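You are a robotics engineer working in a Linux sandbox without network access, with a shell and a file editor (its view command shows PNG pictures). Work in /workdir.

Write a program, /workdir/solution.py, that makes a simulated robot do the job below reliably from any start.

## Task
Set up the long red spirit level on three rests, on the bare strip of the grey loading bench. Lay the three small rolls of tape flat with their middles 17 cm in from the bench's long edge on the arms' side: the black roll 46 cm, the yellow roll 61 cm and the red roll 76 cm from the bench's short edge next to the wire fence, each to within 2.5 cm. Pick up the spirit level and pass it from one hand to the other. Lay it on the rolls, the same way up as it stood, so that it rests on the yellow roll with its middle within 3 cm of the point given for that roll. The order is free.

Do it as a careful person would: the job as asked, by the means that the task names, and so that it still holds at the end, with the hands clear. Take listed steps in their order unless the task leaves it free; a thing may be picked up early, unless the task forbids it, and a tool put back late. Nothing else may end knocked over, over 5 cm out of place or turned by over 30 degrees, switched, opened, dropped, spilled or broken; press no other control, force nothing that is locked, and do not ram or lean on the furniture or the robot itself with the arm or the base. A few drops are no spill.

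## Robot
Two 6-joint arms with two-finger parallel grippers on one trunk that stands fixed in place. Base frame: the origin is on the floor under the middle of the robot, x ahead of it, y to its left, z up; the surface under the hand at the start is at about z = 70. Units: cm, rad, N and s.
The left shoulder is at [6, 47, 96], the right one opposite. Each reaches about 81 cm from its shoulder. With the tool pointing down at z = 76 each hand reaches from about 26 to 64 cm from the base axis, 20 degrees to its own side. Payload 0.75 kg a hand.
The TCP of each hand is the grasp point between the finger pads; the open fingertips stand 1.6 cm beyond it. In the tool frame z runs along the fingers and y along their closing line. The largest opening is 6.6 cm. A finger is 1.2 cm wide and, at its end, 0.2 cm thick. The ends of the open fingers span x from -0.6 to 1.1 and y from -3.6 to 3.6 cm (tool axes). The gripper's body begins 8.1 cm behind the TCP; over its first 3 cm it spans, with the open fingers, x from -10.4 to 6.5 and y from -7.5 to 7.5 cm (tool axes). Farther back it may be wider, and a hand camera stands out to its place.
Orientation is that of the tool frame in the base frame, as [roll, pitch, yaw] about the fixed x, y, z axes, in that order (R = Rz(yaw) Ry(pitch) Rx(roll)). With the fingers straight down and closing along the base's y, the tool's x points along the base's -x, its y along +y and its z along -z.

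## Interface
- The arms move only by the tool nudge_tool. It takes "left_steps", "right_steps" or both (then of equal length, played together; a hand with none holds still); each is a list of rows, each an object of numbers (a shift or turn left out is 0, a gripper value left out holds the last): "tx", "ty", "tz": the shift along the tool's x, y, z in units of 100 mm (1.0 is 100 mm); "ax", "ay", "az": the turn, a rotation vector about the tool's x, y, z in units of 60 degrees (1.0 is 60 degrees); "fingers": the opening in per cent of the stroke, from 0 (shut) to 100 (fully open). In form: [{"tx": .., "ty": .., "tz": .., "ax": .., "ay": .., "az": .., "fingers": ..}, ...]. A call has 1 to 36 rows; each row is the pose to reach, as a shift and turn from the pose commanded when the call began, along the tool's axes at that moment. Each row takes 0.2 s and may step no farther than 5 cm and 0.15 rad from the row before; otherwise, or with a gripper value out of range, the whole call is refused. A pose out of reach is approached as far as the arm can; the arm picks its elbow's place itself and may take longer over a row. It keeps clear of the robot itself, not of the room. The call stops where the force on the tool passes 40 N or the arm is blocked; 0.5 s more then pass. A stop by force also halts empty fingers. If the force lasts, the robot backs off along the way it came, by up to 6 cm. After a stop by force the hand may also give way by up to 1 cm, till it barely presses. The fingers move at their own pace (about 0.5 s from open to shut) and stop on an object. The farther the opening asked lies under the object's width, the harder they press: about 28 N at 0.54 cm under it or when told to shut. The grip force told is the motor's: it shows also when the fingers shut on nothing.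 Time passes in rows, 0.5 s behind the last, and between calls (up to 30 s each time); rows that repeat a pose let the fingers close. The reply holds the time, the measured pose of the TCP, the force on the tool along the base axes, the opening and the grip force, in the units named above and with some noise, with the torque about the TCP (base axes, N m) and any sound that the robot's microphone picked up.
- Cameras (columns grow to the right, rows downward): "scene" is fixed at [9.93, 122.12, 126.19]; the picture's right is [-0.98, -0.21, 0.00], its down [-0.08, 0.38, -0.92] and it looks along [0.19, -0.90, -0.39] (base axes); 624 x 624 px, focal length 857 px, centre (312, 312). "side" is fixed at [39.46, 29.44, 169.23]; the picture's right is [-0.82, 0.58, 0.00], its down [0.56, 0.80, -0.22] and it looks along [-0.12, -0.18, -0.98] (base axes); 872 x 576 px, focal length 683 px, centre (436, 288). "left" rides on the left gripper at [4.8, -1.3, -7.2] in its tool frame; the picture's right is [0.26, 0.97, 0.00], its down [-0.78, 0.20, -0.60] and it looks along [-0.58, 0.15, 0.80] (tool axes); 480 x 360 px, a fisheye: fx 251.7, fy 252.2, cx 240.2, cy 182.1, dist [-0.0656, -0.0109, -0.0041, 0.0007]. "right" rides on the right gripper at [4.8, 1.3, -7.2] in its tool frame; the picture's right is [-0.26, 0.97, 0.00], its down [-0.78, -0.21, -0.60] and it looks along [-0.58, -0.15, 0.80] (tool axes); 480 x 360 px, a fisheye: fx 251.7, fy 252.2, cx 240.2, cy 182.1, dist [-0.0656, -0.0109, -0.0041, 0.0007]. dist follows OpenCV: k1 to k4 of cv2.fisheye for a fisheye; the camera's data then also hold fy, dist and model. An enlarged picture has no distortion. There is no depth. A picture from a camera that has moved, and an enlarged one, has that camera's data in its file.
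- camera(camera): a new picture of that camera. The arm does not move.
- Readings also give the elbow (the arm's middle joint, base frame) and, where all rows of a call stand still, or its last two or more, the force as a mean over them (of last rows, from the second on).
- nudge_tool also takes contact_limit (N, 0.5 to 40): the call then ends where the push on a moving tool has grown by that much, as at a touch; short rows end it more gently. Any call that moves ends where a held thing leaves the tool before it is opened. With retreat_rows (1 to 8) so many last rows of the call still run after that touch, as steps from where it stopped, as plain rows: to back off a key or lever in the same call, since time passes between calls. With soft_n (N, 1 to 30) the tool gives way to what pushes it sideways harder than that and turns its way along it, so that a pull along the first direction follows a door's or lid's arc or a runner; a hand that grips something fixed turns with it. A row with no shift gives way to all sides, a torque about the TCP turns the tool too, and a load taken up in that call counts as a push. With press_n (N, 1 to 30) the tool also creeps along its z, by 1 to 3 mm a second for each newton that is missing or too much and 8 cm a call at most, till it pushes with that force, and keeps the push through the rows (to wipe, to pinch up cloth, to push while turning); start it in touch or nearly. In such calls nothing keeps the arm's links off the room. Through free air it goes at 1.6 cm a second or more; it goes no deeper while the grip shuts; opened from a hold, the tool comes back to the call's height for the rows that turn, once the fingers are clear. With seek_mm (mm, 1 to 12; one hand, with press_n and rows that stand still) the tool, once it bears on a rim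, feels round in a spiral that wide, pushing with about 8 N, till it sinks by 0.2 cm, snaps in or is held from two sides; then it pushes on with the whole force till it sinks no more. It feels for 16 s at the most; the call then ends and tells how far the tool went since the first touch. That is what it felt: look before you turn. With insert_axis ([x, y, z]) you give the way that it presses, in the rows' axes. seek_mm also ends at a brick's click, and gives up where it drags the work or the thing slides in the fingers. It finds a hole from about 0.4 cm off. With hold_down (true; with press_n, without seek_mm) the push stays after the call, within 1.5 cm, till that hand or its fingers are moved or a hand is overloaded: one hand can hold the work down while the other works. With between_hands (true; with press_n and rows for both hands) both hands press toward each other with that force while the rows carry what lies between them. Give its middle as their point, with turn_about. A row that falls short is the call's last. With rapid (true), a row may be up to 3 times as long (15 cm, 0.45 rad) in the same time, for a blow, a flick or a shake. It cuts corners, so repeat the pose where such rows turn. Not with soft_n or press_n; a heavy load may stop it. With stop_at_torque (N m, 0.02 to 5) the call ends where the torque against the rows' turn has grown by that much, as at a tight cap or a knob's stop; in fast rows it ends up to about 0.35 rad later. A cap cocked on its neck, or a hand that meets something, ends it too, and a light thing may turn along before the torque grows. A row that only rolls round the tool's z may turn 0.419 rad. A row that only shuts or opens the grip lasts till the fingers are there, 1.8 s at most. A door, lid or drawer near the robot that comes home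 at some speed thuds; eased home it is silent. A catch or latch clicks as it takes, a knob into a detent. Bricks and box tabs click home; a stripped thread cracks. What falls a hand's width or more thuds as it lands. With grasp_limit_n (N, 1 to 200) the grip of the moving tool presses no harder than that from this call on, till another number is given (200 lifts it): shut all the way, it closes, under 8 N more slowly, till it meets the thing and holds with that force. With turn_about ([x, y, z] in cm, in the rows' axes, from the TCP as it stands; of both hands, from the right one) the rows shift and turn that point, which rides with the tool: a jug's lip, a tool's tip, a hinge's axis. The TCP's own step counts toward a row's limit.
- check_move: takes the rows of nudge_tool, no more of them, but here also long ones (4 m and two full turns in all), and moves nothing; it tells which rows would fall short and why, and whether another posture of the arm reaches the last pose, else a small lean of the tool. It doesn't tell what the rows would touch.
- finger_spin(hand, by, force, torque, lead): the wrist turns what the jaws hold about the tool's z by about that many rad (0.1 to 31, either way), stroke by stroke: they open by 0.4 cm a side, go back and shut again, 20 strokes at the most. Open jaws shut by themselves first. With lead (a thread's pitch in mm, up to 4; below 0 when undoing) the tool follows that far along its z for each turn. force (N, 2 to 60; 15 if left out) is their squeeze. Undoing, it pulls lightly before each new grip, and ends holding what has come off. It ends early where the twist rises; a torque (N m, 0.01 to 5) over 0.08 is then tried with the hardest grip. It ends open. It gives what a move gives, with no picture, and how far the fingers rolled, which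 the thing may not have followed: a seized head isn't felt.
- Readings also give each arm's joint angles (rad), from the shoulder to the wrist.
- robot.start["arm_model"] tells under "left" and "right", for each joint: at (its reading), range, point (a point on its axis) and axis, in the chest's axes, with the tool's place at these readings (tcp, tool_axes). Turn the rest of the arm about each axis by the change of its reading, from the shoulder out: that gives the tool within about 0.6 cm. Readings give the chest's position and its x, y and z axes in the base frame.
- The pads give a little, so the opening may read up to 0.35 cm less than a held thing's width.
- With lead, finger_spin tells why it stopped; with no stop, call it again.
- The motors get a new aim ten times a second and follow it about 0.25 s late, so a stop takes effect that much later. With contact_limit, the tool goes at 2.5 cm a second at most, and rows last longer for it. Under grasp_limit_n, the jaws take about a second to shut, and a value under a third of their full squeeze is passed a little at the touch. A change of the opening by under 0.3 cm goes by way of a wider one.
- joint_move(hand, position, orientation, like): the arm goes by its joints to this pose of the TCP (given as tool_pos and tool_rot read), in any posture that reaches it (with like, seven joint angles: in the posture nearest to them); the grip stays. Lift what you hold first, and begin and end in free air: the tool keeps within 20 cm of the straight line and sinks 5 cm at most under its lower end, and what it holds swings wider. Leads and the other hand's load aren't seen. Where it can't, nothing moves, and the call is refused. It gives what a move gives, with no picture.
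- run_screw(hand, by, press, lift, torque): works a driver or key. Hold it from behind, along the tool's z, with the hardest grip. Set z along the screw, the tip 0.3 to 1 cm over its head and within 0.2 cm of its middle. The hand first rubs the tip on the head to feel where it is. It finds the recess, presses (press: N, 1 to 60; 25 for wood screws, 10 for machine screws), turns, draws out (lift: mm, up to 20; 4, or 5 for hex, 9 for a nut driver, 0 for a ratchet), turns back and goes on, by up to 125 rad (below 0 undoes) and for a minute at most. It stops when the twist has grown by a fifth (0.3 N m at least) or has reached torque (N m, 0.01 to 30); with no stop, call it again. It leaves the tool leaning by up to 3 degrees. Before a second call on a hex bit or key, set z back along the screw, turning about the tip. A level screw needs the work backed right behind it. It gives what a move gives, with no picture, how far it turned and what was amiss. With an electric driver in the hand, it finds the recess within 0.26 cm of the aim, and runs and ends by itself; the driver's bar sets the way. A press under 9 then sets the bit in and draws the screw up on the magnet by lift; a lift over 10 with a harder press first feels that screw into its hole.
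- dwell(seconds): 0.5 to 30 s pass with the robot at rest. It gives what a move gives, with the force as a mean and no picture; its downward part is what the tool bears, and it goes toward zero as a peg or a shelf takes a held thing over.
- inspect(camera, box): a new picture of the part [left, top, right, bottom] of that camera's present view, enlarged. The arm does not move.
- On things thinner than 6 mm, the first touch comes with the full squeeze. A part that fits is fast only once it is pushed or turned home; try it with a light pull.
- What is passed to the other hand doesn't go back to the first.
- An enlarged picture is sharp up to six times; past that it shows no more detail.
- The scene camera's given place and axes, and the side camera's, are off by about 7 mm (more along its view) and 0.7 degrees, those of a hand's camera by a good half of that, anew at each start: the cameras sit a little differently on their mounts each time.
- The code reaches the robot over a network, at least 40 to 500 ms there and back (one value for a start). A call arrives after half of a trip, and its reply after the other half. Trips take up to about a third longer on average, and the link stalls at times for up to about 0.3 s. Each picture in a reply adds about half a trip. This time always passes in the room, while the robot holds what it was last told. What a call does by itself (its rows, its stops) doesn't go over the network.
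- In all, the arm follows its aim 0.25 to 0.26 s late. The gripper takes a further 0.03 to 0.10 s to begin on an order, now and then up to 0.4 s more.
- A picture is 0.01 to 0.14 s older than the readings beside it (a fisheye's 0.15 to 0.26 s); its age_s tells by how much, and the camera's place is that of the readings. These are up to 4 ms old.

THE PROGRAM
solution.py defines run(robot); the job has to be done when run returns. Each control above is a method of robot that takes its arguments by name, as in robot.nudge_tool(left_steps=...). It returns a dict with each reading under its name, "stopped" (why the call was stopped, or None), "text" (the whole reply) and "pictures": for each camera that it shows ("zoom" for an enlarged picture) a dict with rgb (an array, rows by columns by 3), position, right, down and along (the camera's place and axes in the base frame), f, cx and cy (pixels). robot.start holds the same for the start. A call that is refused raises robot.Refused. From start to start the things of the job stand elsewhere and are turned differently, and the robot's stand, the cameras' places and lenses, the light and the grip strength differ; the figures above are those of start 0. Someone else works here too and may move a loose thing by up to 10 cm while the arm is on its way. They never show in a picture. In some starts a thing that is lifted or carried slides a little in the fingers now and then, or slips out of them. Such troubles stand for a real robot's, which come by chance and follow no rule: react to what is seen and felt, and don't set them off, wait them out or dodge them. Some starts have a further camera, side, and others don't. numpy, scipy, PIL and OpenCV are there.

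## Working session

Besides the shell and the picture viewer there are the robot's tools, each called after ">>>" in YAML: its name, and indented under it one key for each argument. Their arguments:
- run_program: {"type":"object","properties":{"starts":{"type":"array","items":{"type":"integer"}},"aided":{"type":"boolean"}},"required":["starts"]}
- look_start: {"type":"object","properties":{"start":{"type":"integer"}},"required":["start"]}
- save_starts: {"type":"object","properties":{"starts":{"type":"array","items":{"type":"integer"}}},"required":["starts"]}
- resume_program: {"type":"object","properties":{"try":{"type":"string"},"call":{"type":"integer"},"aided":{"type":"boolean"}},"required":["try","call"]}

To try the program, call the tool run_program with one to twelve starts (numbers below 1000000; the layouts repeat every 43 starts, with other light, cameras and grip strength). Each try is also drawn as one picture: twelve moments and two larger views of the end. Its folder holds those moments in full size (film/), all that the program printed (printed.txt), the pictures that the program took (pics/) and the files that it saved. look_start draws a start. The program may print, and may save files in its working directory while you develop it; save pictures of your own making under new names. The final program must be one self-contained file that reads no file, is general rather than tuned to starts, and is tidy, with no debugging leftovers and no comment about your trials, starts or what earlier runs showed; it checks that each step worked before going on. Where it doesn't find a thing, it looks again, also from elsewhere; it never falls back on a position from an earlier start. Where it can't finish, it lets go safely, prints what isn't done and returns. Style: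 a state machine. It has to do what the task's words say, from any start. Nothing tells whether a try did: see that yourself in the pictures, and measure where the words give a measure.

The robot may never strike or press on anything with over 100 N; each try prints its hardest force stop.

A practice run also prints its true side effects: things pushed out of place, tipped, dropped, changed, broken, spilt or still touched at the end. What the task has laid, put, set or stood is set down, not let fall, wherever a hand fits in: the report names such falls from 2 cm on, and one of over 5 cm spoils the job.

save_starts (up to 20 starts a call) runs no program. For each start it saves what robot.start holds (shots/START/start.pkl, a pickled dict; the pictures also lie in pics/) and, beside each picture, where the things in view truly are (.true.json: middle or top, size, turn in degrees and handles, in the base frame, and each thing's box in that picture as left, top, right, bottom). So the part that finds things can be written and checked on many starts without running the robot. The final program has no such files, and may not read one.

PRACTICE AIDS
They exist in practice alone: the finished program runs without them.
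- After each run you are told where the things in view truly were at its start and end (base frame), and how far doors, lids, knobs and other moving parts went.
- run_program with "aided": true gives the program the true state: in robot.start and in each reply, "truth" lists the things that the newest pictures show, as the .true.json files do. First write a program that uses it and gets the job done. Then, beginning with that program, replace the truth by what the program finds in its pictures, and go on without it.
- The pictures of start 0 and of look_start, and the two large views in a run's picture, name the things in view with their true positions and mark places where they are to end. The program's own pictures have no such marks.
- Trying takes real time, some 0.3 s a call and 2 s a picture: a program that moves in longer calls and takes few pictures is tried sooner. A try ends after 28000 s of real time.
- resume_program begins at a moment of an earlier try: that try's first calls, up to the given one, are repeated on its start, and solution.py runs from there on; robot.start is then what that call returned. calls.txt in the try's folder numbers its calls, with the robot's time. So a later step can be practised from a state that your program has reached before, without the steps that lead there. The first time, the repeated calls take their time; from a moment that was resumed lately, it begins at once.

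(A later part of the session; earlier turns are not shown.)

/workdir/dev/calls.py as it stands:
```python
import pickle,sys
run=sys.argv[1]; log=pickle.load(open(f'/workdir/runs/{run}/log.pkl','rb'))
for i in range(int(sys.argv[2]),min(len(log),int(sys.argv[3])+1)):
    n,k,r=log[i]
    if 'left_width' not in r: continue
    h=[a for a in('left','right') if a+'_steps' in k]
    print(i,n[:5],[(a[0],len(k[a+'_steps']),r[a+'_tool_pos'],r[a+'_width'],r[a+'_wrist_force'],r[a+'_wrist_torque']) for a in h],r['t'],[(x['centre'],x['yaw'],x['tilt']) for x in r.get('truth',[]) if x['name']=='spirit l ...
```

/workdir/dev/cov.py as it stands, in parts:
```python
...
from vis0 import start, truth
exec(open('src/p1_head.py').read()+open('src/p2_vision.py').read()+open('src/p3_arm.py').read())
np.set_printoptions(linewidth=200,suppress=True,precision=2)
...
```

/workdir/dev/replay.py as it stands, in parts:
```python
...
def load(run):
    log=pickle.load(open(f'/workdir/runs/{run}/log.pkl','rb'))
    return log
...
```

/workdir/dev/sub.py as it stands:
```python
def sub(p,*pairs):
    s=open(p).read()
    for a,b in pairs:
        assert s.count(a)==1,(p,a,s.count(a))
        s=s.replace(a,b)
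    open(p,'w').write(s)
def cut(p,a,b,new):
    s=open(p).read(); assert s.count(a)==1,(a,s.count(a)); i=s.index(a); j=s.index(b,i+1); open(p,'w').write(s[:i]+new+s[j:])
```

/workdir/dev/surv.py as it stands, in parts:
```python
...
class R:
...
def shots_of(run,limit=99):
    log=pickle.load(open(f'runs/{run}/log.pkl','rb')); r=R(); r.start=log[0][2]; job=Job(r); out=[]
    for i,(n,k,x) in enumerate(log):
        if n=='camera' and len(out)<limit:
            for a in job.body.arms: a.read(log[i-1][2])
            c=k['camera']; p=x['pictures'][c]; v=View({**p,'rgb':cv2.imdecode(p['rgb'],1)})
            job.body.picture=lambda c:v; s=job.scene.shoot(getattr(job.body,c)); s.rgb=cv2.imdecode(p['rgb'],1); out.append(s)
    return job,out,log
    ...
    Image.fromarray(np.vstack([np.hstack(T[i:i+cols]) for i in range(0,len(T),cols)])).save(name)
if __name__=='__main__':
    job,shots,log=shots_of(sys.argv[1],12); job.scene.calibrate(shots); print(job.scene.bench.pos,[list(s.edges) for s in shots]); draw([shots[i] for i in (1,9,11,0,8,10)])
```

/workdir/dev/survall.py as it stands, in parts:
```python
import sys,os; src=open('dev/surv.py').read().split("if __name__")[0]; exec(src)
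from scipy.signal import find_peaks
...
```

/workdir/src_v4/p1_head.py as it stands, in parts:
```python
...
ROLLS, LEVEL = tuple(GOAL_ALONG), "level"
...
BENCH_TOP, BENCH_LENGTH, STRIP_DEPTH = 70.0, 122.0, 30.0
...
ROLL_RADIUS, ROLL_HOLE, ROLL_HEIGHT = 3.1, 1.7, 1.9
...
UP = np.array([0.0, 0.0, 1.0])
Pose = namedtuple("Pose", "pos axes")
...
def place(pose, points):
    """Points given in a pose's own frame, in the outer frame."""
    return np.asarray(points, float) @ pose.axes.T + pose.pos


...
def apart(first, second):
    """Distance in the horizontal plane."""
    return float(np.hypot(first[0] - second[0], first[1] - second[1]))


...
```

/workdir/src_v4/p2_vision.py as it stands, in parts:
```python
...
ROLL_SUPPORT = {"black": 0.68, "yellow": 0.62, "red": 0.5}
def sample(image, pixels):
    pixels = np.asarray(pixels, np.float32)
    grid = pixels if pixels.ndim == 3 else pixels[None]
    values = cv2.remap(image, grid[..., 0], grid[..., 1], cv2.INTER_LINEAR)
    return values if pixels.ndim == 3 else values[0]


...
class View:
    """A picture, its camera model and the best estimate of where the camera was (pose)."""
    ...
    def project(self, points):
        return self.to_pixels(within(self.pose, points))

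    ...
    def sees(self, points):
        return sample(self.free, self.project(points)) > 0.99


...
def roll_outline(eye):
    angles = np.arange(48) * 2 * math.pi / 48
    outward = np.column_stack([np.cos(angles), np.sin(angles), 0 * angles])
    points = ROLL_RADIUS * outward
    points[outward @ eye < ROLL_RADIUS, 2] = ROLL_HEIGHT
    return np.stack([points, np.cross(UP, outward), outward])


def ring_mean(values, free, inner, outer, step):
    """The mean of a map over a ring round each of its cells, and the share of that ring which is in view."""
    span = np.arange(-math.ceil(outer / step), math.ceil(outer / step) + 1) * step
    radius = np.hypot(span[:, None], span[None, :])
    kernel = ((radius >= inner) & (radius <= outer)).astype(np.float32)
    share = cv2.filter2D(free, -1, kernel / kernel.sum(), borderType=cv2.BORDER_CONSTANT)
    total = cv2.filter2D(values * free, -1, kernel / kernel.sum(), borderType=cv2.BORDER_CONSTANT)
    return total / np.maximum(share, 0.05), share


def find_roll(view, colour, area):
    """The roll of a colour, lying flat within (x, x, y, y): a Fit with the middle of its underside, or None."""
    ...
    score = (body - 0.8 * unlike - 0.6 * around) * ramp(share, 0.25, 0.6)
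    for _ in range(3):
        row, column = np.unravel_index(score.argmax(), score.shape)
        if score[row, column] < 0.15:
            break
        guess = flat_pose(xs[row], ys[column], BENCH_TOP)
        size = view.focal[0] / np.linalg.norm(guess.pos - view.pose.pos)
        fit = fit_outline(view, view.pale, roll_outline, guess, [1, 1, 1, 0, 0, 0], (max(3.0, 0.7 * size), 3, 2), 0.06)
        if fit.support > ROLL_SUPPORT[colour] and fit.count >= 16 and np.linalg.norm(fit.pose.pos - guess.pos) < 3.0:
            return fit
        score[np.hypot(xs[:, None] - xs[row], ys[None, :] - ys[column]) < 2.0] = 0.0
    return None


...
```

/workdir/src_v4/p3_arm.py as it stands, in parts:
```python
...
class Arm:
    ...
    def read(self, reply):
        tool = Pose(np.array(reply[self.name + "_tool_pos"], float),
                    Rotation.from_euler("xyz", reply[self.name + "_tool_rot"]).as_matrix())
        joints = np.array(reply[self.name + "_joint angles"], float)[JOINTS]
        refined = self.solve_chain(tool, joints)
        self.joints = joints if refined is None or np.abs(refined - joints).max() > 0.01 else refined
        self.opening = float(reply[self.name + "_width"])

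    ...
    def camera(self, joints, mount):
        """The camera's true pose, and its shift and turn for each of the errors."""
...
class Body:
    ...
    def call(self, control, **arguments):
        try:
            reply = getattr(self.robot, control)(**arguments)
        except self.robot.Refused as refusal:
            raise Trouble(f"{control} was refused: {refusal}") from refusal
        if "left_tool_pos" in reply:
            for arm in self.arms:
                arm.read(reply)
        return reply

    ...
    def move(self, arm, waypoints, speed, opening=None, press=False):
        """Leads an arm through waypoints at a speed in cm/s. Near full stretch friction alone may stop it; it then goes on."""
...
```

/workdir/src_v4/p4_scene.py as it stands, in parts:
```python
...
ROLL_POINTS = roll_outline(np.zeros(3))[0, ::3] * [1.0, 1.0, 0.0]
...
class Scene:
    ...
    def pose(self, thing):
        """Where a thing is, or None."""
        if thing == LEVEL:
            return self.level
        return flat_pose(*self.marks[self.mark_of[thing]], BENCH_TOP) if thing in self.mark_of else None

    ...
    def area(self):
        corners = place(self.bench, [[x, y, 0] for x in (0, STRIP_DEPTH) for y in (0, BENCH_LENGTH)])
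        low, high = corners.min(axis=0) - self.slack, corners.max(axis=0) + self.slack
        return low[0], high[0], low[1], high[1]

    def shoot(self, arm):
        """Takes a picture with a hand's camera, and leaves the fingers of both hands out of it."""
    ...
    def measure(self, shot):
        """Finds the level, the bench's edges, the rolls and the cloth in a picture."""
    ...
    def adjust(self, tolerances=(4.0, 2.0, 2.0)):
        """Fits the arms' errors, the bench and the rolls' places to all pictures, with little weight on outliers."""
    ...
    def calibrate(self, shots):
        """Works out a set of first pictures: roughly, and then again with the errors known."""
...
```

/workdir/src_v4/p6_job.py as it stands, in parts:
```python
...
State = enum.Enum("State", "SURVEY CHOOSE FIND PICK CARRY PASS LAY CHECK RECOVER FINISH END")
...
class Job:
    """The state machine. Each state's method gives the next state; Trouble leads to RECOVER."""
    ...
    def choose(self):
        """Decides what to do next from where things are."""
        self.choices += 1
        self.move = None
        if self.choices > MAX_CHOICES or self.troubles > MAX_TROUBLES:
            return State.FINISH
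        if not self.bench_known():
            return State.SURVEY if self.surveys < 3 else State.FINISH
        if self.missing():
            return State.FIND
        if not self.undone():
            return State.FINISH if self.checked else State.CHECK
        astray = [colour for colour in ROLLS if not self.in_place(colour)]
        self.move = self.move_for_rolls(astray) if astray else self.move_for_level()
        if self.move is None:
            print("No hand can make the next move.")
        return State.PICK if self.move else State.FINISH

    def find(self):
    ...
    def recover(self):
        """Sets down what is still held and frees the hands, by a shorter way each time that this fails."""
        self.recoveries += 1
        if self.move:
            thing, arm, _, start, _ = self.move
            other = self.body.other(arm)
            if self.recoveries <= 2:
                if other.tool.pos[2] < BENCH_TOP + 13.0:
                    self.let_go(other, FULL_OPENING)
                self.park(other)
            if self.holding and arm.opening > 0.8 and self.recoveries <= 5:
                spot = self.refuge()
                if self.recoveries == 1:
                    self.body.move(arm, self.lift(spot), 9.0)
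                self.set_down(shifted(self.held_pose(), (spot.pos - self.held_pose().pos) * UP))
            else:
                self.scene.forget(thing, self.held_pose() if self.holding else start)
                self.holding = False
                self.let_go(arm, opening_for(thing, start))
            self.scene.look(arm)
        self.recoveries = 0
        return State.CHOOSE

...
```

```bash
cd /workdir && cat > dev/mkviews.py <<'E'
# stores each open-handed picture of logged aided runs with its calibrated pose, free mask and the truth
import sys,os; exec(open('dev/surv.py').read().split("if __name__")[0])
for run in sys.argv[1:]:
    run=os.path.basename(run)
    if os.path.exists(f'runs/{run}/v2.pkl'): continue
    try:
        log=pickle.load(open(f'runs/{run}/log.pkl','rb')); r=R(); r.start=log[0][2]; job=Job(r); sc=job.scene; shots=[]; out=[]; last=log[0][2]
        for i,(n,k,x) in enumerate(log):
            if 'left_tool_pos' in x:
                for a in job.body.arms: a.read(x)
            if n!='camera' or k['camera'] not in('left','right'): continue
            c=k['camera']; p=x['pictures'][c]; v=View({**p,'rgb':cv2.imdecode(p['rgb'],1)})
            if min(a.opening for a in job.body.arms)<3.3: continue
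            job.body.picture=lambda c:v; s=sc.shoot(getattr(job.body,c)); s.i=i; s.truth=x.get('truth'); s.p=p; shots.append(s)
            if len(shots)==12: sc.calibrate(shots)
            elif len(shots)>12:
                sc.level_rests=list(itertools.product((BENCH_TOP, BENCH_TOP + ROLL_HEIGHT), (False, True))) if i>70 else sc.level_rests
                sc.measure(s); sc.adjust()
        for s in shots:
            out.append(dict(run=run,i=s.i,pose=tuple(s.camera()[0]),pic=s.p,unhidden=np.packbits(s.unhidden>0),free=np.packbits(s.view.free>0),truth=s.truth,area=sc.area(),bench=tuple(sc.bench)))
        pickle.dump(out,open(f'runs/{run}/v2.pkl','wb')); print(run,len(out),flush=True)
    except Exception as e: print(run,'ERR',repr(e))
E
export OMP_NUM_THREADS=1 OPENBLAS_NUM_THREADS=1; ls -d runs/01[4-9]_* > /tmp/r.txt; time (xargs -a /tmp/r.txt -P2 -n 4 python dev/mkviews.py | awk '{n++; s+=$2} /ERR/{print} END{print n,s}')
```

```text
48 1099
real	8m52.958s
user	16m41.481s
sys	0m25.847s
```

```bash
cd /workdir && cat > dev/rolls.py <<'E'
# runs the roll finder over the stored pictures and sets it against the truth
import sys,os,pickle,glob; exec(''.join(open(f).read() for f in sorted(glob.glob('src/p[1-6]_*.py'))))
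from multiprocessing import Pool
np.set_printoptions(linewidth=200,suppress=True,precision=2)
def view_of(o):
    p=o['pic']; v=View({**p,'rgb':cv2.imdecode(p['rgb'],1)}); v.pose=Pose(*o['pose'])
    v.free=np.unpackbits(o['free'])[:v.free.size].reshape(v.free.shape).astype(np.float32); return v
def colour_stats(v,fit):
    a=np.arange(36)*math.pi/18; ring=np.column_stack([np.cos(a),np.sin(a),0*a])
    pts=np.vstack([fit.pose.pos+r*ring+ROLL_HEIGHT*UP for r in (2.3,2.55,2.8)]); ok=v.sees(pts)
    if not ok.any(): return [0,0,0,0,0,0]
    px=v.project(pts)[ok]; t=sample(v.tone,px)
    return [ok.mean(),*np.median(t,axis=0),np.median(sample(v.redness,px)),np.median(sample(v.yellowness,px))]
def one(f):
    res=[]
    for o in pickle.load(open(f,'rb')):
        T=[t for t in o['truth'] or [] if t['name']=='insulating tape']
        if len(T)!=3: res.append((o['run'],o['i'],None,None,None,None,None,None)); continue
        v=view_of(o)
        for c,t in zip(('red','black','yellow'),T):
            fit=find_roll(v,c,o['area']); true=np.array([*t['centre'][:2],70.0]); d=np.linalg.norm(true-v.pose.pos)
            vis=v.sees(true+ROLL_POINTS).mean()
            if fit is None: res.append((o['run'],o['i'],c,None,d,vis,None,None)); continue
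            s=fit.pose.pos-v.pose.pos; spot=v.pose.pos+s*(70-v.pose.pos[2])/s[2]
            res.append((o['run'],o['i'],c,apart(spot,true),np.linalg.norm(s),vis,(fit.support,fit.count,fit.pose.pos[2]-70),colour_stats(v,fit)))
    return res
if __name__=='__main__':
    with Pool(2) as p: R=sum(p.map(one,sorted(glob.glob('runs/*/v2.pkl')),1),[])
    pickle.dump(R,open('my/rolls.pkl','wb'))
    print('no truth',sum(r[2] is None for r in R))
    for c in ROLLS:
        A=[r for r in R if r[2]==c]; good=[r for r in A if r[3] is not None and r[3]<2.5]; bad=[r for r in A if r[3] is not None and r[3]>=2.5]
        miss=[r for r in A if r[3] is None and r[5]==1 and r[4]<30]
        print(c,'good',len(good),'bad',len(bad),'missed though in full view',[(r[0],r[1],round(r[4])) for r in miss])
        print('  stats pct',*[np.percentile([r[7] for r in good],q,axis=0) for q in (0,1,50,99,100)],sep='\n     ')
        for r in bad: print('  BAD',r[0],r[1],'%.1f d%.0f'%(r[3],r[4]),np.array(r[6]),np.array(r[7]))
E
export OMP_NUM_THREADS=1 OPENBLAS_NUM_THREADS=1; time python dev/rolls.py
```

```text
no truth 0
black good 450 bad 1 missed though in full view [('017_start269', 138, 19)]
  stats pct
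     [ 0.3   0.21  0.19  0.19 -0.03 -0.06]
     [ 0.31  0.24  0.23  0.23 -0.01 -0.03]
     [1.   0.42 0.4  0.39 0.01 0.01]
     [1.   0.55 0.54 0.54 0.03 0.05]
     [1.   0.59 0.62 0.63 0.05 0.06]
  BAD 019_start319 47 22.7 d21 [ 0.96 24.   -0.05] [0.12 1.29 1.07 0.3  0.09 0.53]
yellow good 556 bad 3 missed though in full view []
  stats pct
     [ 0.05  0.75  0.61  0.18 -0.04  0.18]
     [ 0.23  1.    0.85  0.29 -0.01  0.27]
     [0.91 1.33 1.15 0.42 0.07 0.43]
     [1.   1.6  1.43 0.63 0.09 0.52]
     [1.   1.67 1.52 0.81 0.1  0.54]
  BAD 017_start284 144 67.2 d97 [ 0.7  16.    0.02] [0.52 0.83 0.66 0.22 0.11 0.47]
  BAD 018_start270 170 22.9 d41 [ 0.77 23.   -0.16] [1.   0.73 0.28 0.21 0.41 0.11]
  BAD 019_start321 146 66.3 d93 [ 0.63 17.    1.2 ] [0.61 0.82 0.66 0.25 0.1  0.4 ]
red good 445 bad 0 missed though in full view []
  stats pct
     [ 0.08  0.63  0.25  0.25  0.23 -0.25]
     [ 0.26  0.67  0.27  0.26  0.28 -0.05]
     [1.   1.06 0.41 0.39 0.4  0.02]
     [1.   1.22 0.61 0.6  0.47 0.06]
     [1.   1.51 0.67 0.93 0.48 0.14]
real	2m47.067s
user	5m3.862s
sys	0m15.290s
```

```bash
cd /workdir && python - <<'E'
exec(open('dev/sub.py').read())
sub('src/p2_vision.py',
('''def ring_mean(values''','''def roll_colour(view, pose):
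    """The colour on top of a roll at a pose; None if it is no roll's, or if too little of the top is in view."""
    points = place(pose, roll_outline(np.zeros(3))[0] * [0.82, 0.82, 1.0])
    seen = view.sees(points)
    if seen.mean() < 0.15:
        return None
    redness, yellowness, pale = (np.median(sample(image, view.project(points))[seen])
                                 for image in (view.redness, view.yellowness, view.pale))
    return "red" if redness > 0.17 else "yellow" if yellowness > 0.14 else "black" if pale < 0.75 else None


def ring_mean(values'''),
('''        if fit.support > ROLL_SUPPORT[colour] and fit.count >= 16 and np.linalg.norm(fit.pose.pos - guess.pos) < 3.0:
            return fit''','''        if (fit.support > ROLL_SUPPORT[colour] and fit.count >= 16 and np.linalg.norm(fit.pose.pos - guess.pos) < 3.0
                and roll_colour(view, fit.pose) == colour):
            return fit'''))
sub('src/p6_job.py',
('''        if self.move is None:
            print("No hand can make the next move.")
        return State.PICK if self.move else State.FINISH
''','''        if self.move:
            return State.PICK
        if not self.checked:
            return State.CHECK
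        print("No hand can make the next move.")
        return State.FINISH
'''))
E
export OMP_NUM_THREADS=1 OPENBLAS_NUM_THREADS=1; time python dev/rolls.py | grep -v '^     '; dev/build.sh rec trace
```

```text
no truth 0
black good 450 bad 0 missed though in full view [('017_start269', 138, 19)]
  stats pct
yellow good 554 bad 2 missed though in full view []
  stats pct
  BAD 017_start284 144 67.2 d97 [ 0.7  16.    0.02] [0.52 0.83 0.66 0.22 0.11 0.47]
  BAD 019_start321 146 66.3 d93 [ 0.63 17.    1.2 ] [0.61 0.82 0.66 0.25 0.1  0.4 ]
red good 444 bad 0 missed though in full view []
  stats pct
real	2m50.205s
user	5m12.752s
sys	0m16.250s
```

>>> run_program:
  starts: [319,328,330,331,332,333,334,335,336,337,339,340]
  aided: true

```text
start 319: the program ran to its end; ended at 366 s after 196 calls; force stops 0; side effects: none; picture: runs/020_start319/film.png
truly, at the start (base frame, cm): insulating tape middle [42.3, 33.6, 70.9], turned 17.0 degrees; loading bench bare strip top [44.5, 0.0, 70.0], turned 90.0 degrees; insulating tape middle [45.5, -18.6, 70.9], turned 166.0 degrees; insulating tape middle [45.3, 4.2, 70.9], turned -14.0 degrees; spirit level middle [33.5, 6.7, 72.6], turned 90.0 degrees; battery cell middle [73.3, 31.2, 84.7], turned 90.0 degrees; battery cell middle [73.2, 18.7, 84.7], turned 90.0 degrees; microfibre cloth middle [44.8, 46.8, 70.3], its own corners [[35.5, 56.6, 70.3], [34.9, 38.0, 70.3], [53.5, 37.3, 70.3], [54.1, 55.9, 70.3]], 100% lying open; battery cell middle [73.3, 43.6, 84.7], turned 90.0 degrees; battery cell middle [73.2, 6.3, 84.7], turned 90.0 degrees; battery cell middle [73.3, -6.2, 84.7], turned 90.0 degrees; battery cell middle [73.3, -18.6, 84.7], turned 90.0 degrees
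truly, at the end (base frame, cm): insulating tape middle [47.0, 14.9, 70.9], turned 1.0 degrees; loading bench bare strip top [44.5, 0.0, 70.0], turned 90.0 degrees; insulating tape middle [47.2, -14.6, 70.9], turned 172.0 degrees; insulating tape middle [47.4, -0.2, 70.9], turned 39.0 degrees; spirit level middle [47.1, 0.4, 74.5], turned 90.0 degrees; microfibre cloth middle [44.8, 46.8, 70.3], its own corners [[35.5, 56.6, 70.3], [34.9, 38.0, 70.3], [53.5, 37.3, 70.3], [54.1, 55.9, 70.3]], 100% lying open; battery cell middle [73.3, -43.6, 84.7], turned 90.0 degrees; battery cell middle [73.3, 43.6, 84.7], turned 90.0 degrees
Done: the level rests on the three rolls.

start 328: the program ran to its end; ended at 483 s after 275 calls; force stops 0; side effects: none; picture: runs/020_start328/film.png
truly, at the start (base frame, cm): insulating tape middle [34.9, 28.9, 70.9], turned 95.0 degrees; loading bench bare strip top [39.5, 5.0, 70.0], turned 90.0 degrees; insulating tape middle [35.0, -14.9, 70.9], turned 108.0 degrees; insulating tape middle [36.6, -1.4, 70.9], turned 167.0 degrees; spirit level middle [27.8, 9.0, 72.6], turned 90.0 degrees; battery cell middle [68.3, -13.6, 84.7], turned 90.0 degrees; battery cell middle [68.3, -1.2, 84.7], turned 90.0 degrees; battery cell middle [68.2, 23.7, 84.7], turned 90.0 degrees; battery cell middle [68.3, 36.2, 84.7], turned 90.0 degrees; battery cell middle [68.2, 11.3, 84.7], turned 90.0 degrees; battery cell middle [68.3, -26.2, 84.7], turned 90.0 degrees; microfibre cloth middle [39.8, 51.8, 70.3], its own corners [[30.5, 61.6, 70.3], [29.9, 43.0, 70.3], [48.5, 42.3, 70.3], [49.1, 60.9, 70.3]], 100% lying open; battery cell middle [68.3, 48.6, 84.7], turned 90.0 degrees; battery cell middle [68.3,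 -38.6, 84.7], turned 90.0 degrees
truly, at the end (base frame, cm): insulating tape middle [42.2, 19.9, 70.9], turned 92.0 degrees; loading bench bare strip top [39.5, 5.0, 70.0], turned 90.0 degrees; insulating tape middle [42.0, -9.6, 70.9], turned 107.0 degrees; insulating tape middle [42.0, 4.9, 70.9], turned 161.0 degrees; spirit level middle [42.5, 5.0, 74.5], turned 90.0 degrees; microfibre cloth middle [39.8, 51.8, 70.3], its own corners [[30.5, 61.6, 70.3], [29.9, 43.0, 70.3], [48.5, 42.3, 70.3], [49.1, 60.9, 70.3]], 100% lying open; battery cell middle [68.3, 36.2, 84.7], turned 90.0 degrees; battery cell middle [68.3, 48.6, 84.7], turned 90.0 degrees; battery cell middle [68.3, -38.6, 84.7], turned 90.0 degrees; battery cell middle [68.3, -26.2, 84.7], turned 90.0 degrees; battery cell middle [68.2, 23.7, 84.7], turned 90.0 degrees
PASS: the left hand's camera doesn't show the level held out in the air
PASS: the left hand's camera doesn't show the level held out in the air
PASS: the left hand's camera doesn't show the level held out in the air
Done: the level rests on the three rolls.

start 330: the program ran to its end; ended at 266 s after 144 calls; force stops 0; side effects: none; picture: runs/020_start330/film.png
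truly, at the start (base frame, cm): insulating tape middle [47.0, 26.1, 70.9], turned -110.0 degrees; loading bench bare strip top [39.5, 5.0, 70.0], turned 90.0 degrees; insulating tape middle [48.8, -30.8, 70.9], turned 94.0 degrees; insulating tape middle [44.0, -10.0, 70.9], turned 30.0 degrees; spirit level middle [28.1, 12.6, 72.6], turned 90.0 degrees; battery cell middle [68.3, -13.6, 84.7], turned 90.0 degrees; battery cell middle [68.3, -26.2, 84.7], turned 90.0 degrees; battery cell middle [68.3, -1.2, 84.7], turned 90.0 degrees; battery cell middle [68.2, 23.7, 84.7], turned 90.0 degrees; battery cell middle [68.2, 11.3, 84.7], turned 90.0 degrees; battery cell middle [68.3, -38.6, 84.7], turned 90.0 degrees; battery cell middle [68.3, 36.2, 84.7], turned 90.0 degrees
truly, at the end (base frame, cm): insulating tape middle [42.2, 19.9, 70.9], turned -123.0 degrees; loading bench bare strip top [39.5, 5.0, 70.0], turned 90.0 degrees; insulating tape middle [42.4, -9.7, 70.9], turned 123.0 degrees; insulating tape middle [42.1, 5.3, 70.9], turned 15.0 degrees; spirit level middle [42.4, 5.3, 74.5], turned 90.0 degrees; microfibre cloth middle [39.8, 51.8, 70.3], its own corners [[30.5, 61.6, 70.3], [29.9, 43.0, 70.3], [48.5, 42.3, 70.3], [49.1, 60.9, 70.3]], 100% lying open; battery cell middle [68.3, -38.6, 84.7], turned 90.0 degrees; battery cell middle [68.3, 36.2, 84.7], turned 90.0 degrees; battery cell middle [68.3, 48.6, 84.7], turned 90.0 degrees; battery cell middle [68.3, -26.2, 84.7], turned 90.0 degrees; battery cell middle [68.2, 23.7, 84.7], turned 90.0 degrees
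PICK: the right hand doesn't hold the thing: its fingers are 0.0 cm apart
Done: the level rests on the three rolls.

start 331: the program ran to its end; ended at 242 s after 129 calls; force stops 0; side effects: none; picture: runs/020_start331/film.png
truly, at the start (base frame, cm): insulating tape middle [54.0, 31.8, 70.9], turned 96.0 degrees; loading bench bare strip top [49.5, -5.0, 70.0], turned 90.0 degrees; insulating tape middle [54.6, -30.8, 70.9], turned 1.0 degrees; insulating tape middle [52.9, -12.3, 70.9], turned -62.0 degrees; spirit level middle [37.1, -0.6, 72.6], turned 90.0 degrees; battery cell middle [78.3, -11.2, 84.7], turned 90.0 degrees; battery cell middle [78.3, -23.6, 84.7], turned 90.0 degrees; battery cell middle [78.2, 1.3, 84.7], turned 90.0 degrees
truly, at the end (base frame, cm): insulating tape middle [52.5, 9.7, 70.9], turned 38.0 degrees; loading bench bare strip top [49.5, -5.0, 70.0], turned 90.0 degrees; insulating tape middle [52.4, -19.6, 70.9], turned 8.0 degrees; insulating tape middle [51.9, -4.9, 70.9], turned -45.0 degrees; spirit level middle [52.5, -4.7, 74.5], turned 90.0 degrees; microfibre cloth middle [49.8, 41.7, 70.3], its own corners [[40.5, 51.5, 70.3], [40.0, 32.9, 70.3], [58.5, 32.3, 70.3], [59.1, 50.8, 70.3]], 100% lying open
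Done: the level rests on the three rolls.

start 332: the program ran to its end; ended at 219 s after 132 calls; force stops 0; side effects: none; picture: runs/020_start332/film.png
truly, at the start (base frame, cm): insulating tape middle [56.4, 25.3, 70.9], turned -174.0 degrees; loading bench bare strip top [49.5, -5.0, 70.0], turned 90.0 degrees; insulating tape middle [45.1, -36.6, 70.9], turned -162.0 degrees; insulating tape middle [52.6, -12.1, 70.9], turned -113.0 degrees; spirit level middle [38.2, -8.4, 72.6], turned 90.0 degrees; battery cell middle [78.3, -36.2, 84.7], turned 90.0 degrees; battery cell middle [78.3, -23.6, 84.7], turned 90.0 degrees; battery cell middle [78.3, -48.6, 84.7], turned 90.0 degrees; battery cell middle [78.3, -11.2, 84.7], turned 90.0 degrees; battery cell middle [78.2, 13.7, 84.7], turned 90.0 degrees; microfibre cloth middle [49.8, 41.8, 70.3], its own corners [[40.5, 51.6, 70.3], [39.9, 33.0, 70.3], [58.5, 32.3, 70.3], [59.1, 50.9, 70.3]], 100% lying open; battery cell middle [78.2, 1.3, 84.7], turned 90.0 degrees; battery cell middle [78.3, 26.2, 84.7], turned 90.0 degrees
truly, at the end (base frame, cm): insulating tape middle [52.4, 9.7, 70.9], turned -174.0 degrees; loading bench bare strip top [49.5, -5.0, 70.0], turned 90.0 degrees; insulating tape middle [52.4, -19.7, 70.9], turned -148.0 degrees; insulating tape middle [52.3, -4.8, 70.9], turned -97.0 degrees; spirit level middle [52.5, -4.7, 74.5], turned 90.0 degrees; microfibre cloth middle [49.8, 41.8, 70.3], its own corners [[40.5, 51.6, 70.3], [39.9, 33.0, 70.3], [58.5, 32.3, 70.3], [59.1, 50.9, 70.3]], 100% lying open
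Done: the level rests on the three rolls.

start 333: the program ran to its end; ended at 242 s after 126 calls; force stops 0; side effects: none; picture: runs/020_start333/film.png
truly, at the start (base frame, cm): insulating tape middle [52.1, 22.9, 70.9], turned -45.0 degrees; loading bench bare strip top [44.5, 0.0, 70.0], turned 90.0 degrees; insulating tape middle [36.9, -25.6, 70.9], turned -99.0 degrees; insulating tape middle [55.0, -11.8, 70.9], turned 90.0 degrees; spirit level middle [33.4, 9.5, 72.6], turned 90.0 degrees; battery cell middle [73.3, -18.6, 84.7], turned 90.0 degrees; microfibre cloth middle [44.8, 46.8, 70.3], its own corners [[35.5, 56.6, 70.3], [34.9, 38.0, 70.3], [53.5, 37.3, 70.3], [54.1, 55.9, 70.3]], 100% lying open; battery cell middle [73.2, 18.7, 84.7], turned 90.0 degrees; battery cell middle [73.3, 31.2, 84.7], turned 90.0 degrees; battery cell middle [73.3, -31.2, 84.7], turned 90.0 degrees; battery cell middle [73.3, -6.2, 84.7], turned 90.0 degrees; battery cell middle [73.2, 6.3, 84.7], turned 90.0 degrees; battery cell middle [73.3, 43.6, 84.7], turned 90.0 degrees; battery cell middle [73.3, -43.6, 84.7], turned 90.0 degrees
truly, at the end (base frame, cm): insulating tape middle [47.2, 14.9, 70.9], turned -58.0 degrees; loading bench bare strip top [44.5, 0.0, 70.0], turned 90.0 degrees; insulating tape middle [47.1, -15.3, 70.9], turned -93.0 degrees; insulating tape middle [47.1, -0.1, 70.9], turned 114.0 degrees; spirit level middle [47.4, 0.3, 74.5], turned 90.0 degrees; microfibre cloth middle [44.8, 46.8, 70.3], its own corners [[35.5, 56.6, 70.3], [34.9, 38.0, 70.3], [53.5, 37.3, 70.3], [54.1, 55.9, 70.3]], 100% lying open; battery cell middle [73.3, 43.6, 84.7], turned 90.0 degrees; battery cell middle [73.3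, -43.6, 84.7], turned 90.0 degrees; battery cell middle [73.3, 31.2, 84.7], turned 90.0 degrees; battery cell middle [73.3, -31.2, 84.7], turned 90.0 degrees
Done: the level rests on the three rolls.

start 334: the program ran to its end; ended at 287 s after 141 calls; force stops 0; side effects: none; picture: runs/020_start334/film.png
truly, at the start (base frame, cm): insulating tape middle [34.2, 33.3, 70.9], turned 62.0 degrees; loading bench bare strip top [39.5, 0.0, 70.0], turned 90.0 degrees; insulating tape middle [37.1, -32.1, 70.9], turned -11.0 degrees; insulating tape middle [38.6, -10.6, 70.9], turned 141.0 degrees; spirit level middle [27.2, 6.8, 72.6], turned 90.0 degrees; battery cell middle [68.2, 18.7, 84.7], turned 90.0 degrees; battery cell middle [68.2, 6.3, 84.7], turned 90.0 degrees; battery cell middle [68.3, -18.6, 84.7], turned 90.0 degrees; battery cell middle [68.3, 31.2, 84.7], turned 90.0 degrees; battery cell middle [68.3, -6.2, 84.7], turned 90.0 degrees; battery cell middle [68.3, -31.2, 84.7], turned 90.0 degrees; microfibre cloth middle [39.8, 46.8, 70.3], its own corners [[30.5, 56.6, 70.3], [29.9, 38.0, 70.3], [48.5, 37.3, 70.3], [49.1, 55.9, 70.3]], 100% lying open; battery cell middle [68.3, 43.6, 84.7], turned 90.0 degrees; battery cell middle [68.3, -43.6, 84.7], turned 90.0 degrees
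truly, at the end (base frame, cm): insulating tape middle [42.4, 14.8, 70.9], turned 37.0 degrees; loading bench bare strip top [39.5, 0.0, 70.0], turned 90.0 degrees; insulating tape middle [42.4, -14.6, 70.9], turned 9.0 degrees; insulating tape middle [42.4, 0.3, 70.9], turned 110.0 degrees; spirit level middle [42.5, 0.7, 74.5], turned 91.0 degrees; microfibre cloth middle [39.8, 46.8, 70.3], its own corners [[30.5, 56.6, 70.3], [29.9, 38.0, 70.3], [48.5, 37.3, 70.3], [49.1, 55.9, 70.3]], 100% lying open; battery cell middle [68.3, -43.6, 84.7], turned 90.0 degrees; battery cell middle [68.3, 43.6, 84.7], turned 90.0 degrees; battery cell middle [68.3, -31.2, 84.7], turned 90.0 degrees; battery cell middle [68.3, 31.2, 84.7], turned 90.0 degrees
PICK: the right hand doesn't hold the thing: its fingers are 0.0 cm apart
Done: the level rests on the three rolls.

start 335: the program ran to its end; ended at 220 s after 126 calls; force stops 0; side effects: none; picture: runs/020_start335/film.png
truly, at the start (base frame, cm): insulating tape middle [38.8, 30.7, 70.9], turned 54.0 degrees; loading bench bare strip top [39.5, 0.0, 70.0], turned 90.0 degrees; insulating tape middle [38.9, -25.9, 70.9], turned 148.0 degrees; insulating tape middle [34.2, -9.4, 70.9], turned -69.0 degrees; spirit level middle [25.9, -7.9, 72.6], turned 90.0 degrees; battery cell middle [68.2, 18.8, 84.7], turned 90.0 degrees; battery cell middle [68.2, 6.3, 84.7], turned 90.0 degrees; battery cell middle [68.3, -18.6, 84.7], turned 90.0 degrees; battery cell middle [68.3, -31.1, 84.7], turned 90.0 degrees; battery cell middle [68.3, 31.2, 84.7], turned 90.0 degrees; battery cell middle [68.3, -6.2, 84.7], turned 90.0 degrees; battery cell middle [68.3, -43.5, 84.7], turned 90.0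 degrees; microfibre cloth middle [39.8, 46.8, 70.3], its own corners [[30.5, 56.6, 70.3], [29.9, 38.0, 70.3], [48.5, 37.4, 70.3], [49.1, 55.9, 70.3]], 100% lying open; battery cell middle [68.3, 43.6, 84.7], turned 90.0 degrees
truly, at the end (base frame, cm): insulating tape middle [42.2, 14.9, 70.9], turned 45.0 degrees; loading bench bare strip top [39.5, 0.0, 70.0], turned 90.0 degrees; insulating tape middle [42.0, -14.7, 70.9], turned 156.0 degrees; insulating tape middle [42.2, 0.1, 70.9], turned -62.0 degrees; spirit level middle [42.2, 0.4, 74.5], turned 91.0 degrees; microfibre cloth middle [39.8, 46.8, 70.3], its own corners [[30.5, 56.6, 70.3], [29.9, 38.0, 70.3], [48.5, 37.4, 70.3], [49.1, 55.9, 70.3]], 100% lying open; battery cell middle [68.3, -43.5, 84.7], turned 90.0 degrees; battery cell middle [68.3, 43.6, 84.7], turned 90.0 degrees; battery cell middle [68.3, -31.1, 84.7], turned 90.0 degrees; battery cell middle [68.3, 31.2, 84.7], turned 90.0 degrees; battery cell middle [68.3, -18.6, 84.7], turned 90.0 degrees
Done: the level rests on the three rolls.

start 336: the program ran to its end; ended at 224 s after 127 calls; force stops 1, the hardest at 40 N; side effects: none; picture: runs/020_start336/film.png
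truly, at the start (base frame, cm): insulating tape middle [53.6, 27.1, 70.9], turned -81.0 degrees; loading bench bare strip top [44.5, 0.0, 70.0], turned 90.0 degrees; insulating tape middle [40.0, -22.4, 70.9], turned 102.0 degrees; insulating tape middle [40.3, -11.4, 70.9], turned -124.0 degrees; spirit level middle [31.7, -7.7, 72.6], turned 90.0 degrees; battery cell middle [73.2, 6.3, 84.7], turned 90.0 degrees; battery cell middle [73.2, 18.7, 84.7], turned 90.0 degrees; battery cell middle [73.3, -6.2, 84.7], turned 90.0 degrees
truly, at the end (base frame, cm): insulating tape middle [47.2, 14.9, 70.9], turned -87.0 degrees; loading bench bare strip top [44.5, 0.0, 70.0], turned 90.0 degrees; insulating tape middle [47.1, -14.6, 70.9], turned 102.0 degrees; insulating tape middle [46.9, 0.1, 70.9], turned -74.0 degrees; spirit level middle [47.4, -0.2, 74.5], turned 90.0 degrees; microfibre cloth middle [44.8, 46.8, 70.3], its own corners [[35.5, 56.6, 70.3], [34.9, 38.0, 70.3], [53.5, 37.3, 70.3], [54.1, 55.9, 70.3]], 100% lying open; battery cell middle [73.3, 43.6, 84.7], turned 90.0 degrees; battery cell middle [73.3, -43.6, 84.7], turned 90.0 degrees
CARRY: stopped in row 2 (left hand): the force on the tool passed its limit at 40 N (the readings are from after the stop); the commanded pose is now the measured one
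No hand can make the next move.
Not done: the level is not in its place

start 337: the program ran to its end; ended at 221 s after 127 calls; force stops 0; side effects: none; picture: runs/020_start337/film.png
truly, at the start (base frame, cm): insulating tape middle [37.7, 17.6, 70.9], turned 131.0 degrees; loading bench bare strip top [44.5, 0.0, 70.0], turned 90.0 degrees; insulating tape middle [44.7, -21.8, 70.9], turned 13.0 degrees; insulating tape middle [48.0, -9.4, 70.9], turned -112.0 degrees; spirit level middle [32.3, -10.6, 72.6], turned 90.0 degrees; battery cell middle [73.3, -31.2, 84.7], turned 90.0 degrees; battery cell middle [73.3, -18.6, 84.7], turned 90.0 degrees; battery cell middle [73.3, -43.6, 84.7], turned 90.0 degrees; battery cell middle [73.3, -6.2, 84.7], turned 90.0 degrees; battery cell middle [73.2, 6.3, 84.7], turned 90.0 degrees; battery cell middle [73.2, 18.7, 84.7], turned 90.0 degrees
truly, at the end (base frame, cm): insulating tape middle [47.1, 14.7, 70.9], turned 139.0 degrees; loading bench bare strip top [44.5, 0.0, 70.0], turned 90.0 degrees; insulating tape middle [47.5, -14.9, 70.9], turned 22.0 degrees; insulating tape middle [47.7, 0.0, 70.9], turned -86.0 degrees; spirit level middle [47.4, -0.2, 74.5], turned 90.0 degrees; microfibre cloth middle [44.8, 46.8, 70.3], its own corners [[35.5, 56.6, 70.3], [34.9, 38.0, 70.3], [53.5, 37.3, 70.3], [54.1, 55.9, 70.3]], 100% lying open; battery cell middle [73.3, -43.6, 84.7], turned 90.0 degrees; battery cell middle [73.3, 43.6, 84.7], turned 90.0 degrees
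Done: the level rests on the three rolls.

start 339: the program ran to its end; ended at 205 s after 125 calls; force stops 0; side effects: none; picture: runs/020_start339/film.png
truly, at the start (base frame, cm): insulating tape middle [43.7, 28.3, 70.9], turned -63.0 degrees; loading bench bare strip top [39.5, 0.0, 70.0], turned 90.0 degrees; insulating tape middle [44.5, -19.4, 70.9], turned 22.0 degrees; insulating tape middle [35.3, 6.4, 70.9], turned 2.0 degrees; spirit level middle [28.0, 6.5, 72.6], turned 90.0 degrees; battery cell middle [68.3, -6.2, 84.7], turned 90.0 degrees; battery cell middle [68.3, -18.6, 84.7], turned 90.0 degrees; battery cell middle [68.2, 18.7, 84.7], turned 90.0 degrees; battery cell middle [68.2, 6.3, 84.7], turned 90.0 degrees; battery cell middle [68.3, -31.2, 84.7], turned 90.0 degrees; battery cell middle [68.3, 31.2, 84.7], turned 90.0 degrees
truly, at the end (base frame, cm): insulating tape middle [42.3, 14.7, 70.9], turned -75.0 degrees; loading bench bare strip top [39.5, 0.0, 70.0], turned 90.0 degrees; insulating tape middle [42.3, -14.8, 70.9], turned 33.0 degrees; insulating tape middle [42.4, -0.5, 70.9], turned 17.0 degrees; spirit level middle [42.7, 0.7, 74.5], turned 90.0 degrees; microfibre cloth middle [39.8, 46.8, 70.3], its own corners [[30.5, 56.6, 70.3], [29.9, 38.0, 70.3], [48.5, 37.3, 70.3], [49.1, 55.9, 70.3]], 100% lying open; battery cell middle [68.3, -43.6, 84.7], turned 90.0 degrees; battery cell middle [68.3, 43.6, 84.7], turned 90.0 degrees; battery cell middle [68.3, -31.2, 84.7], turned 90.0 degrees; battery cell middle [68.3, 31.2, 84.7], turned 90.0 degrees
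Done: the level rests on the three rolls.

start 340: the program ran to its end; ended at 260 s after 128 calls; force stops 0; side effects: none; picture: runs/020_start340/film.png
truly, at the start (base frame, cm): insulating tape middle [43.0, 25.2, 70.9], turned 77.0 degrees; loading bench bare strip top [39.5, -5.0, 70.0], turned 90.0 degrees; insulating tape middle [35.8, -33.2, 70.9], turned -134.0 degrees; insulating tape middle [41.5, -17.6, 70.9], turned 59.0 degrees; spirit level middle [31.4, -0.9, 72.6], turned 90.0 degrees; battery cell middle [68.2, 13.7, 84.7], turned 90.0 degrees; battery cell middle [68.3, -23.6, 84.7], turned 90.0 degrees; battery cell middle [68.2, 1.3, 84.7], turned 90.0 degrees; battery cell middle [68.3, 26.2, 84.7], turned 90.0 degrees; battery cell middle [68.3, -11.2, 84.7], turned 90.0 degrees; battery cell middle [68.3, -36.2, 84.7], turned 90.0 degrees; microfibre cloth middle [39.8, 41.8, 70.3], its own corners [[30.5, 51.6, 70.3], [29.9, 33.0, 70.3], [48.5, 32.3, 70.3], [49.1, 50.9, 70.3]], 100% lying open; battery cell middle [68.3, -48.6, 84.7], turned 90.0 degrees; battery cell middle [68.3, 38.6, 84.7], turned 90.0 degrees
truly, at the end (base frame, cm): insulating tape middle [42.3, 9.8, 70.9], turned 62.0 degrees; loading bench bare strip top [39.5, -5.0, 70.0], turned 90.0 degrees; insulating tape middle [42.5, -19.7, 70.9], turned -127.0 degrees; insulating tape middle [42.6, -4.7, 70.9], turned 83.0 degrees; spirit level middle [42.8, -4.8, 74.5], turned 90.0 degrees; microfibre cloth middle [39.8, 41.8, 70.3], its own corners [[30.5, 51.6, 70.3], [29.9, 33.0, 70.3], [48.5, 32.3, 70.3], [49.1, 50.9, 70.3]], 100% lying open; battery cell middle [68.3, 38.6, 84.7], turned 90.0 degrees; battery cell middle [68.3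, -36.2, 84.7], turned 90.0 degrees; battery cell middle [68.3, -48.6, 84.7], turned 90.0 degrees; battery cell middle [68.3, 26.2, 84.7], turned 90.0 degrees; battery cell middle [68.3, -23.6, 84.7], turned 90.0 degrees
Done: the level rests on the three rolls.
```

```bash
cd /workdir && grep -v settle runs/020_start336/notes.txt | tail -22 | cut -c1-330; echo; python dev/calls.py 020_start336 100 118
```

```text
[80] t137 LAY -> CHOOSE  T[47.2,14.9,70.9] T[47.1,-14.6,70.9] T[46.9,0.1,70.9] L[31.7,-7.7,72.6] y90.0 t0
[80] t137 CHOOSE -> PICK level right lean0.48 h-90>-89 from[32.7 -7.4 72.6] to[47.6  0.6 77.1] merit6.0 
[83]    look right b[ 47.7 -14.   70. ] l[32.2 -7.3 72.6] yaw90.6 tip0.0 [] | T[47.2,14.9,70.9] T[47.1,-14.6,70.9] T[46.9,0.1,70.9] L[31.7,-7.7,72.6] y90.0 t0
[87]    look right l[32.2 -6.1 72.6] yaw90.6 tip0.0 [] | T[47.2,14.9,70.9] T[47.1,-14.6,70.9] T[46.9,0.1,70.9] L[31.7,-7.7,72.6] y90.0 t0
[90] t158 PICK -> CARRY w2.19 F28.9 held[32.3 -5.9 72.7] T[47.2,14.9,70.9] T[47.1,-14.6,70.9] T[46.9,0.1,70.9] L[31.6,-7.6,72.6] y90.0 t0
[96] t166 CARRY -> PASS w2.19 F29.1 held[47.6  0.5 77.1] T[47.2,14.9,70.9] T[47.1,-14.6,70.9] T[46.9,0.1,70.9] L[47.0,-1.4,77.1] y90.0 t0
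[99]    follow left [47.64 -0.51 77.45] shift [-1.02  0.03  0.35] turn [0.99 0.77 0.02] | T[47.2,14.9,70.9] T[47.1,-14.6,70.9] T[46.9,0.1,70.9] L[47.1,-1.4,77.1] y90.0 t0
[108] t190 HAND_OVER -> CARRY w2.14 F29.2 held[47.7 -0.7 77.6] T[47.2,14.9,70.9] T[47.1,-14.6,70.9] T[46.9,0.1,70.9] L[47.2,-1.4,77.1] y90.0 t0
[109] STOPPED stopped in row 2 (left hand): the force on the tool passed its limit at 40 N (the readings are from after the stop); the commanded pose is now the measured one
[109] carry TROUBLE stopped in row 2 (left hand): the force on the tool passed its limit at 40 N (the readings are from after the stop); the commanded pose is now the measured one
[119]    look left y[47.5  0.9 70. ] r[47.6 15.7 70. ] l[47.9  0.6 74.5] yaw90.8 tip0.0 [0] | T[47.2,14.9,70.9] T[47.1,-14.6,70.9] T[46.9,0.1,70.9] L[47.4,-0.2,74.5] y90.0 t0
[119] t204 RECOVER -> CHOOSE  T[47.2,14.9,70.9] T[47.1,-14.6,70.9] T[46.9,0.1,70.9] L[47.4,-0.2,74.5] y90.0 t0
[119] t204 CHOOSE -> CHECK  
[119] t204 CHECK -> CHOOSE  T[47.2,14.9,70.9] T[47.1,-14.6,70.9] T[46.9,0.1,70.9] L[47.4,-0.2,74.5] y90.0 t0
[119] t204 CHOOSE -> FIND  
[122]    look left y[47.5  0.8 70. ] r[47.6 15.7 70. ] l[48.1  0.9 74.5] yaw91.2 tip0.0 [0] | T[47.2,14.9,70.9] T[47.1,-14.6,70.9] T[46.9,0.1,70.9] L[47.4,-0.2,74.5] y90.0 t0
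[122] t212 FIND -> CHOOSE  T[47.2,14.9,70.9] T[47.1,-14.6,70.9] T[46.9,0.1,70.9] L[47.4,-0.2,74.5] y90.0 t0
[122] t212 CHOOSE -> FIND  
[126]    look right b[ 47.8 -14.   70. ] l[50.6  0.6 71.1] yaw90.9 tip-1.6 [0] | T[47.2,14.9,70.9] T[47.1,-14.6,70.9] T[46.9,0.1,70.9] L[47.4,-0.2,74.5] y90.0 t0
[126] t220 FIND -> CHOOSE  T[47.2,14.9,70.9] T[47.1,-14.6,70.9] T[46.9,0.1,70.9] L[47.4,-0.2,74.5] y90.0 t0
[126] t220 CHOOSE -> FINISH  
[127] t224 FINISH -> END bench[ 31.39 -60.41  70.  ] 0.74 edges[11, 2] b[ 47.8 -14.   70. ] y[47.5  0.8 70. ] r[47.6 15.7 70. ] l[50.6  0.6 71.1] left[-0.6  0.3 -0.2 -0.9  0.5  0.4] right[ 0.6  0.2 -0.4  0.6 -2.9 -1. ] T[47.2,14.9,70.9] T[47.1,-14.6,70.9] T[46.9,0.1,70.9] L[47.4,-0.2,74.5] y90.0 t0

100 nudge [('l', 6, [47.26, 4.12, 80.58], 5.19, [-17.9, 13.7, 3.0], [0.0, -0.39, 0.08])] 174.7 [([47.1, -1.4, 77.1], 90.0, 0)] 
101 nudge [('l', 4, [47.17, 3.01, 78.37], 5.19, [-15.7, 15.1, 5.4], [0.21, 0.25, -0.25])] 176.1 [([47.1, -1.4, 77.1], 90.0, 0)] 
102 nudge [('l', 3, [47.24, 2.87, 78.41], 2.14, [-9.0, 8.8, 4.6], [-0.08, 0.19, -0.07])] 177.6 [([47.2, -1.4, 77.0], 90.0, 0)] 
103 nudge [('l', 2, [47.23, 2.91, 78.41], 2.14, [-8.8, 6.4, -4.1], [-0.32, -0.35, 0.25])] 178.6 [([47.2, -1.4, 77.0], 90.0, 0)] 
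104 nudge [('r', 2, [47.25, -4.01, 77.7], 2.19, [-6.8, -5.4, -3.5], [0.31, -0.33, -0.17])] 179.8 [([47.2, -1.4, 77.1], 90.0, 0)] 
105 nudge [('r', 3, [47.26, -4.0, 77.74], 5.21, [1.3, 1.5, -2.2], [-0.24, 0.29, 0.19])] 181.6 [([47.2, -1.4, 77.1], 90.0, 0)] 
106 nudge [('r', 8, [47.2, -7.62, 84.73], 5.21, [19.0, 15.4, -6.7], [0.28, -0.3, -0.19])] 183.8 [([47.2, -1.4, 77.1], 90.0, 0)] 
107 nudge [('r', 2, [47.2, -7.63, 84.76], 6.58, [-0.5, -0.3, -0.6], [0.0, 0.06, -0.02])] 185.5 [([47.2, -1.4, 77.1], 90.0, 0)] 
108 nudge [('r', 18, [28.97, -42.46, 91.92], 6.58, [15.3, 4.4, 0.4], [-0.11, 0.42, -0.05])] 189.8 [([47.2, -1.4, 77.1], 90.0, 0)] 
109 nudge [('l', 2, [46.85, 4.59, 76.7], 2.14, [-7.3, 4.4, 0.4], [-0.08, -0.38, 0.17])] 191.1 [([46.8, 0.3, 75.2], 90.0, 2)] stopped in row 2 (left hand): the force on the tool passed its limit at 40 N (the readings are from after the stop); the commanded pose is now the measured one
110 nudge [('l', 4, [46.87, 4.63, 77.9], 2.14, [19.5, -16.2, -15.2], [-0.08, -0.25, 0.18])] 192.6 [([46.8, 0.4, 76.4], 90.0, 2)] 
111 nudge [('l', 2, [47.1, 4.44, 77.92], 2.14, [18.9, -15.1, -13.6], [0.43, 0.23, -0.2])] 193.7 [([47.1, 0.2, 76.5], 90.0, 1)] 
112 nudge [('l', 4, [47.1, 4.46, 76.87], 2.14, [-17.7, 13.6, 2.2], [0.31, 0.21, -0.15])] 195.1 [([47.1, 0.2, 75.4], 90.0, 2)] 
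113 nudge [('l', 5, [47.43, 4.11, 75.9], 2.14, [-15.0, 12.8, 10.1], [0.43, 0.47, -0.27])] 196.8 [([47.4, -0.2, 74.5], 90.0, 1)] 
114 nudge [('l', 2, [47.39, 4.11, 75.96], 2.14, [-12.9, 9.3, -0.6], [-0.24, -0.25, 0.26])] 197.8 [([47.4, -0.2, 74.6], 90.0, 1)] 
115 nudge [('l', 3, [47.57, 4.06, 76.03], 5.17, [1.2, -1.3, -5.4], [-0.2, -0.28, 0.19])] 199.4 [([47.4, -0.2, 74.5], 90.0, 0)] 
116 nudge [('l', 8, [47.45, 7.78, 83.06], 5.17, [16.5, -13.1, -8.2], [-0.19, -0.26, 0.23])] 201.7 [([47.4, -0.2, 74.5], 90.0, 0)] 
117 nudge [('l', 2, [47.38, 7.86, 83.04], 6.6, [15.9, -13.2, -7.9], [-0.2, -0.3, 0.19])] 203.0 [([47.4, -0.2, 74.5], 90.0, 0)] 
118 dwell [] 204.1 [([47.4, -0.2, 74.5], 90.0, 0)] 
```

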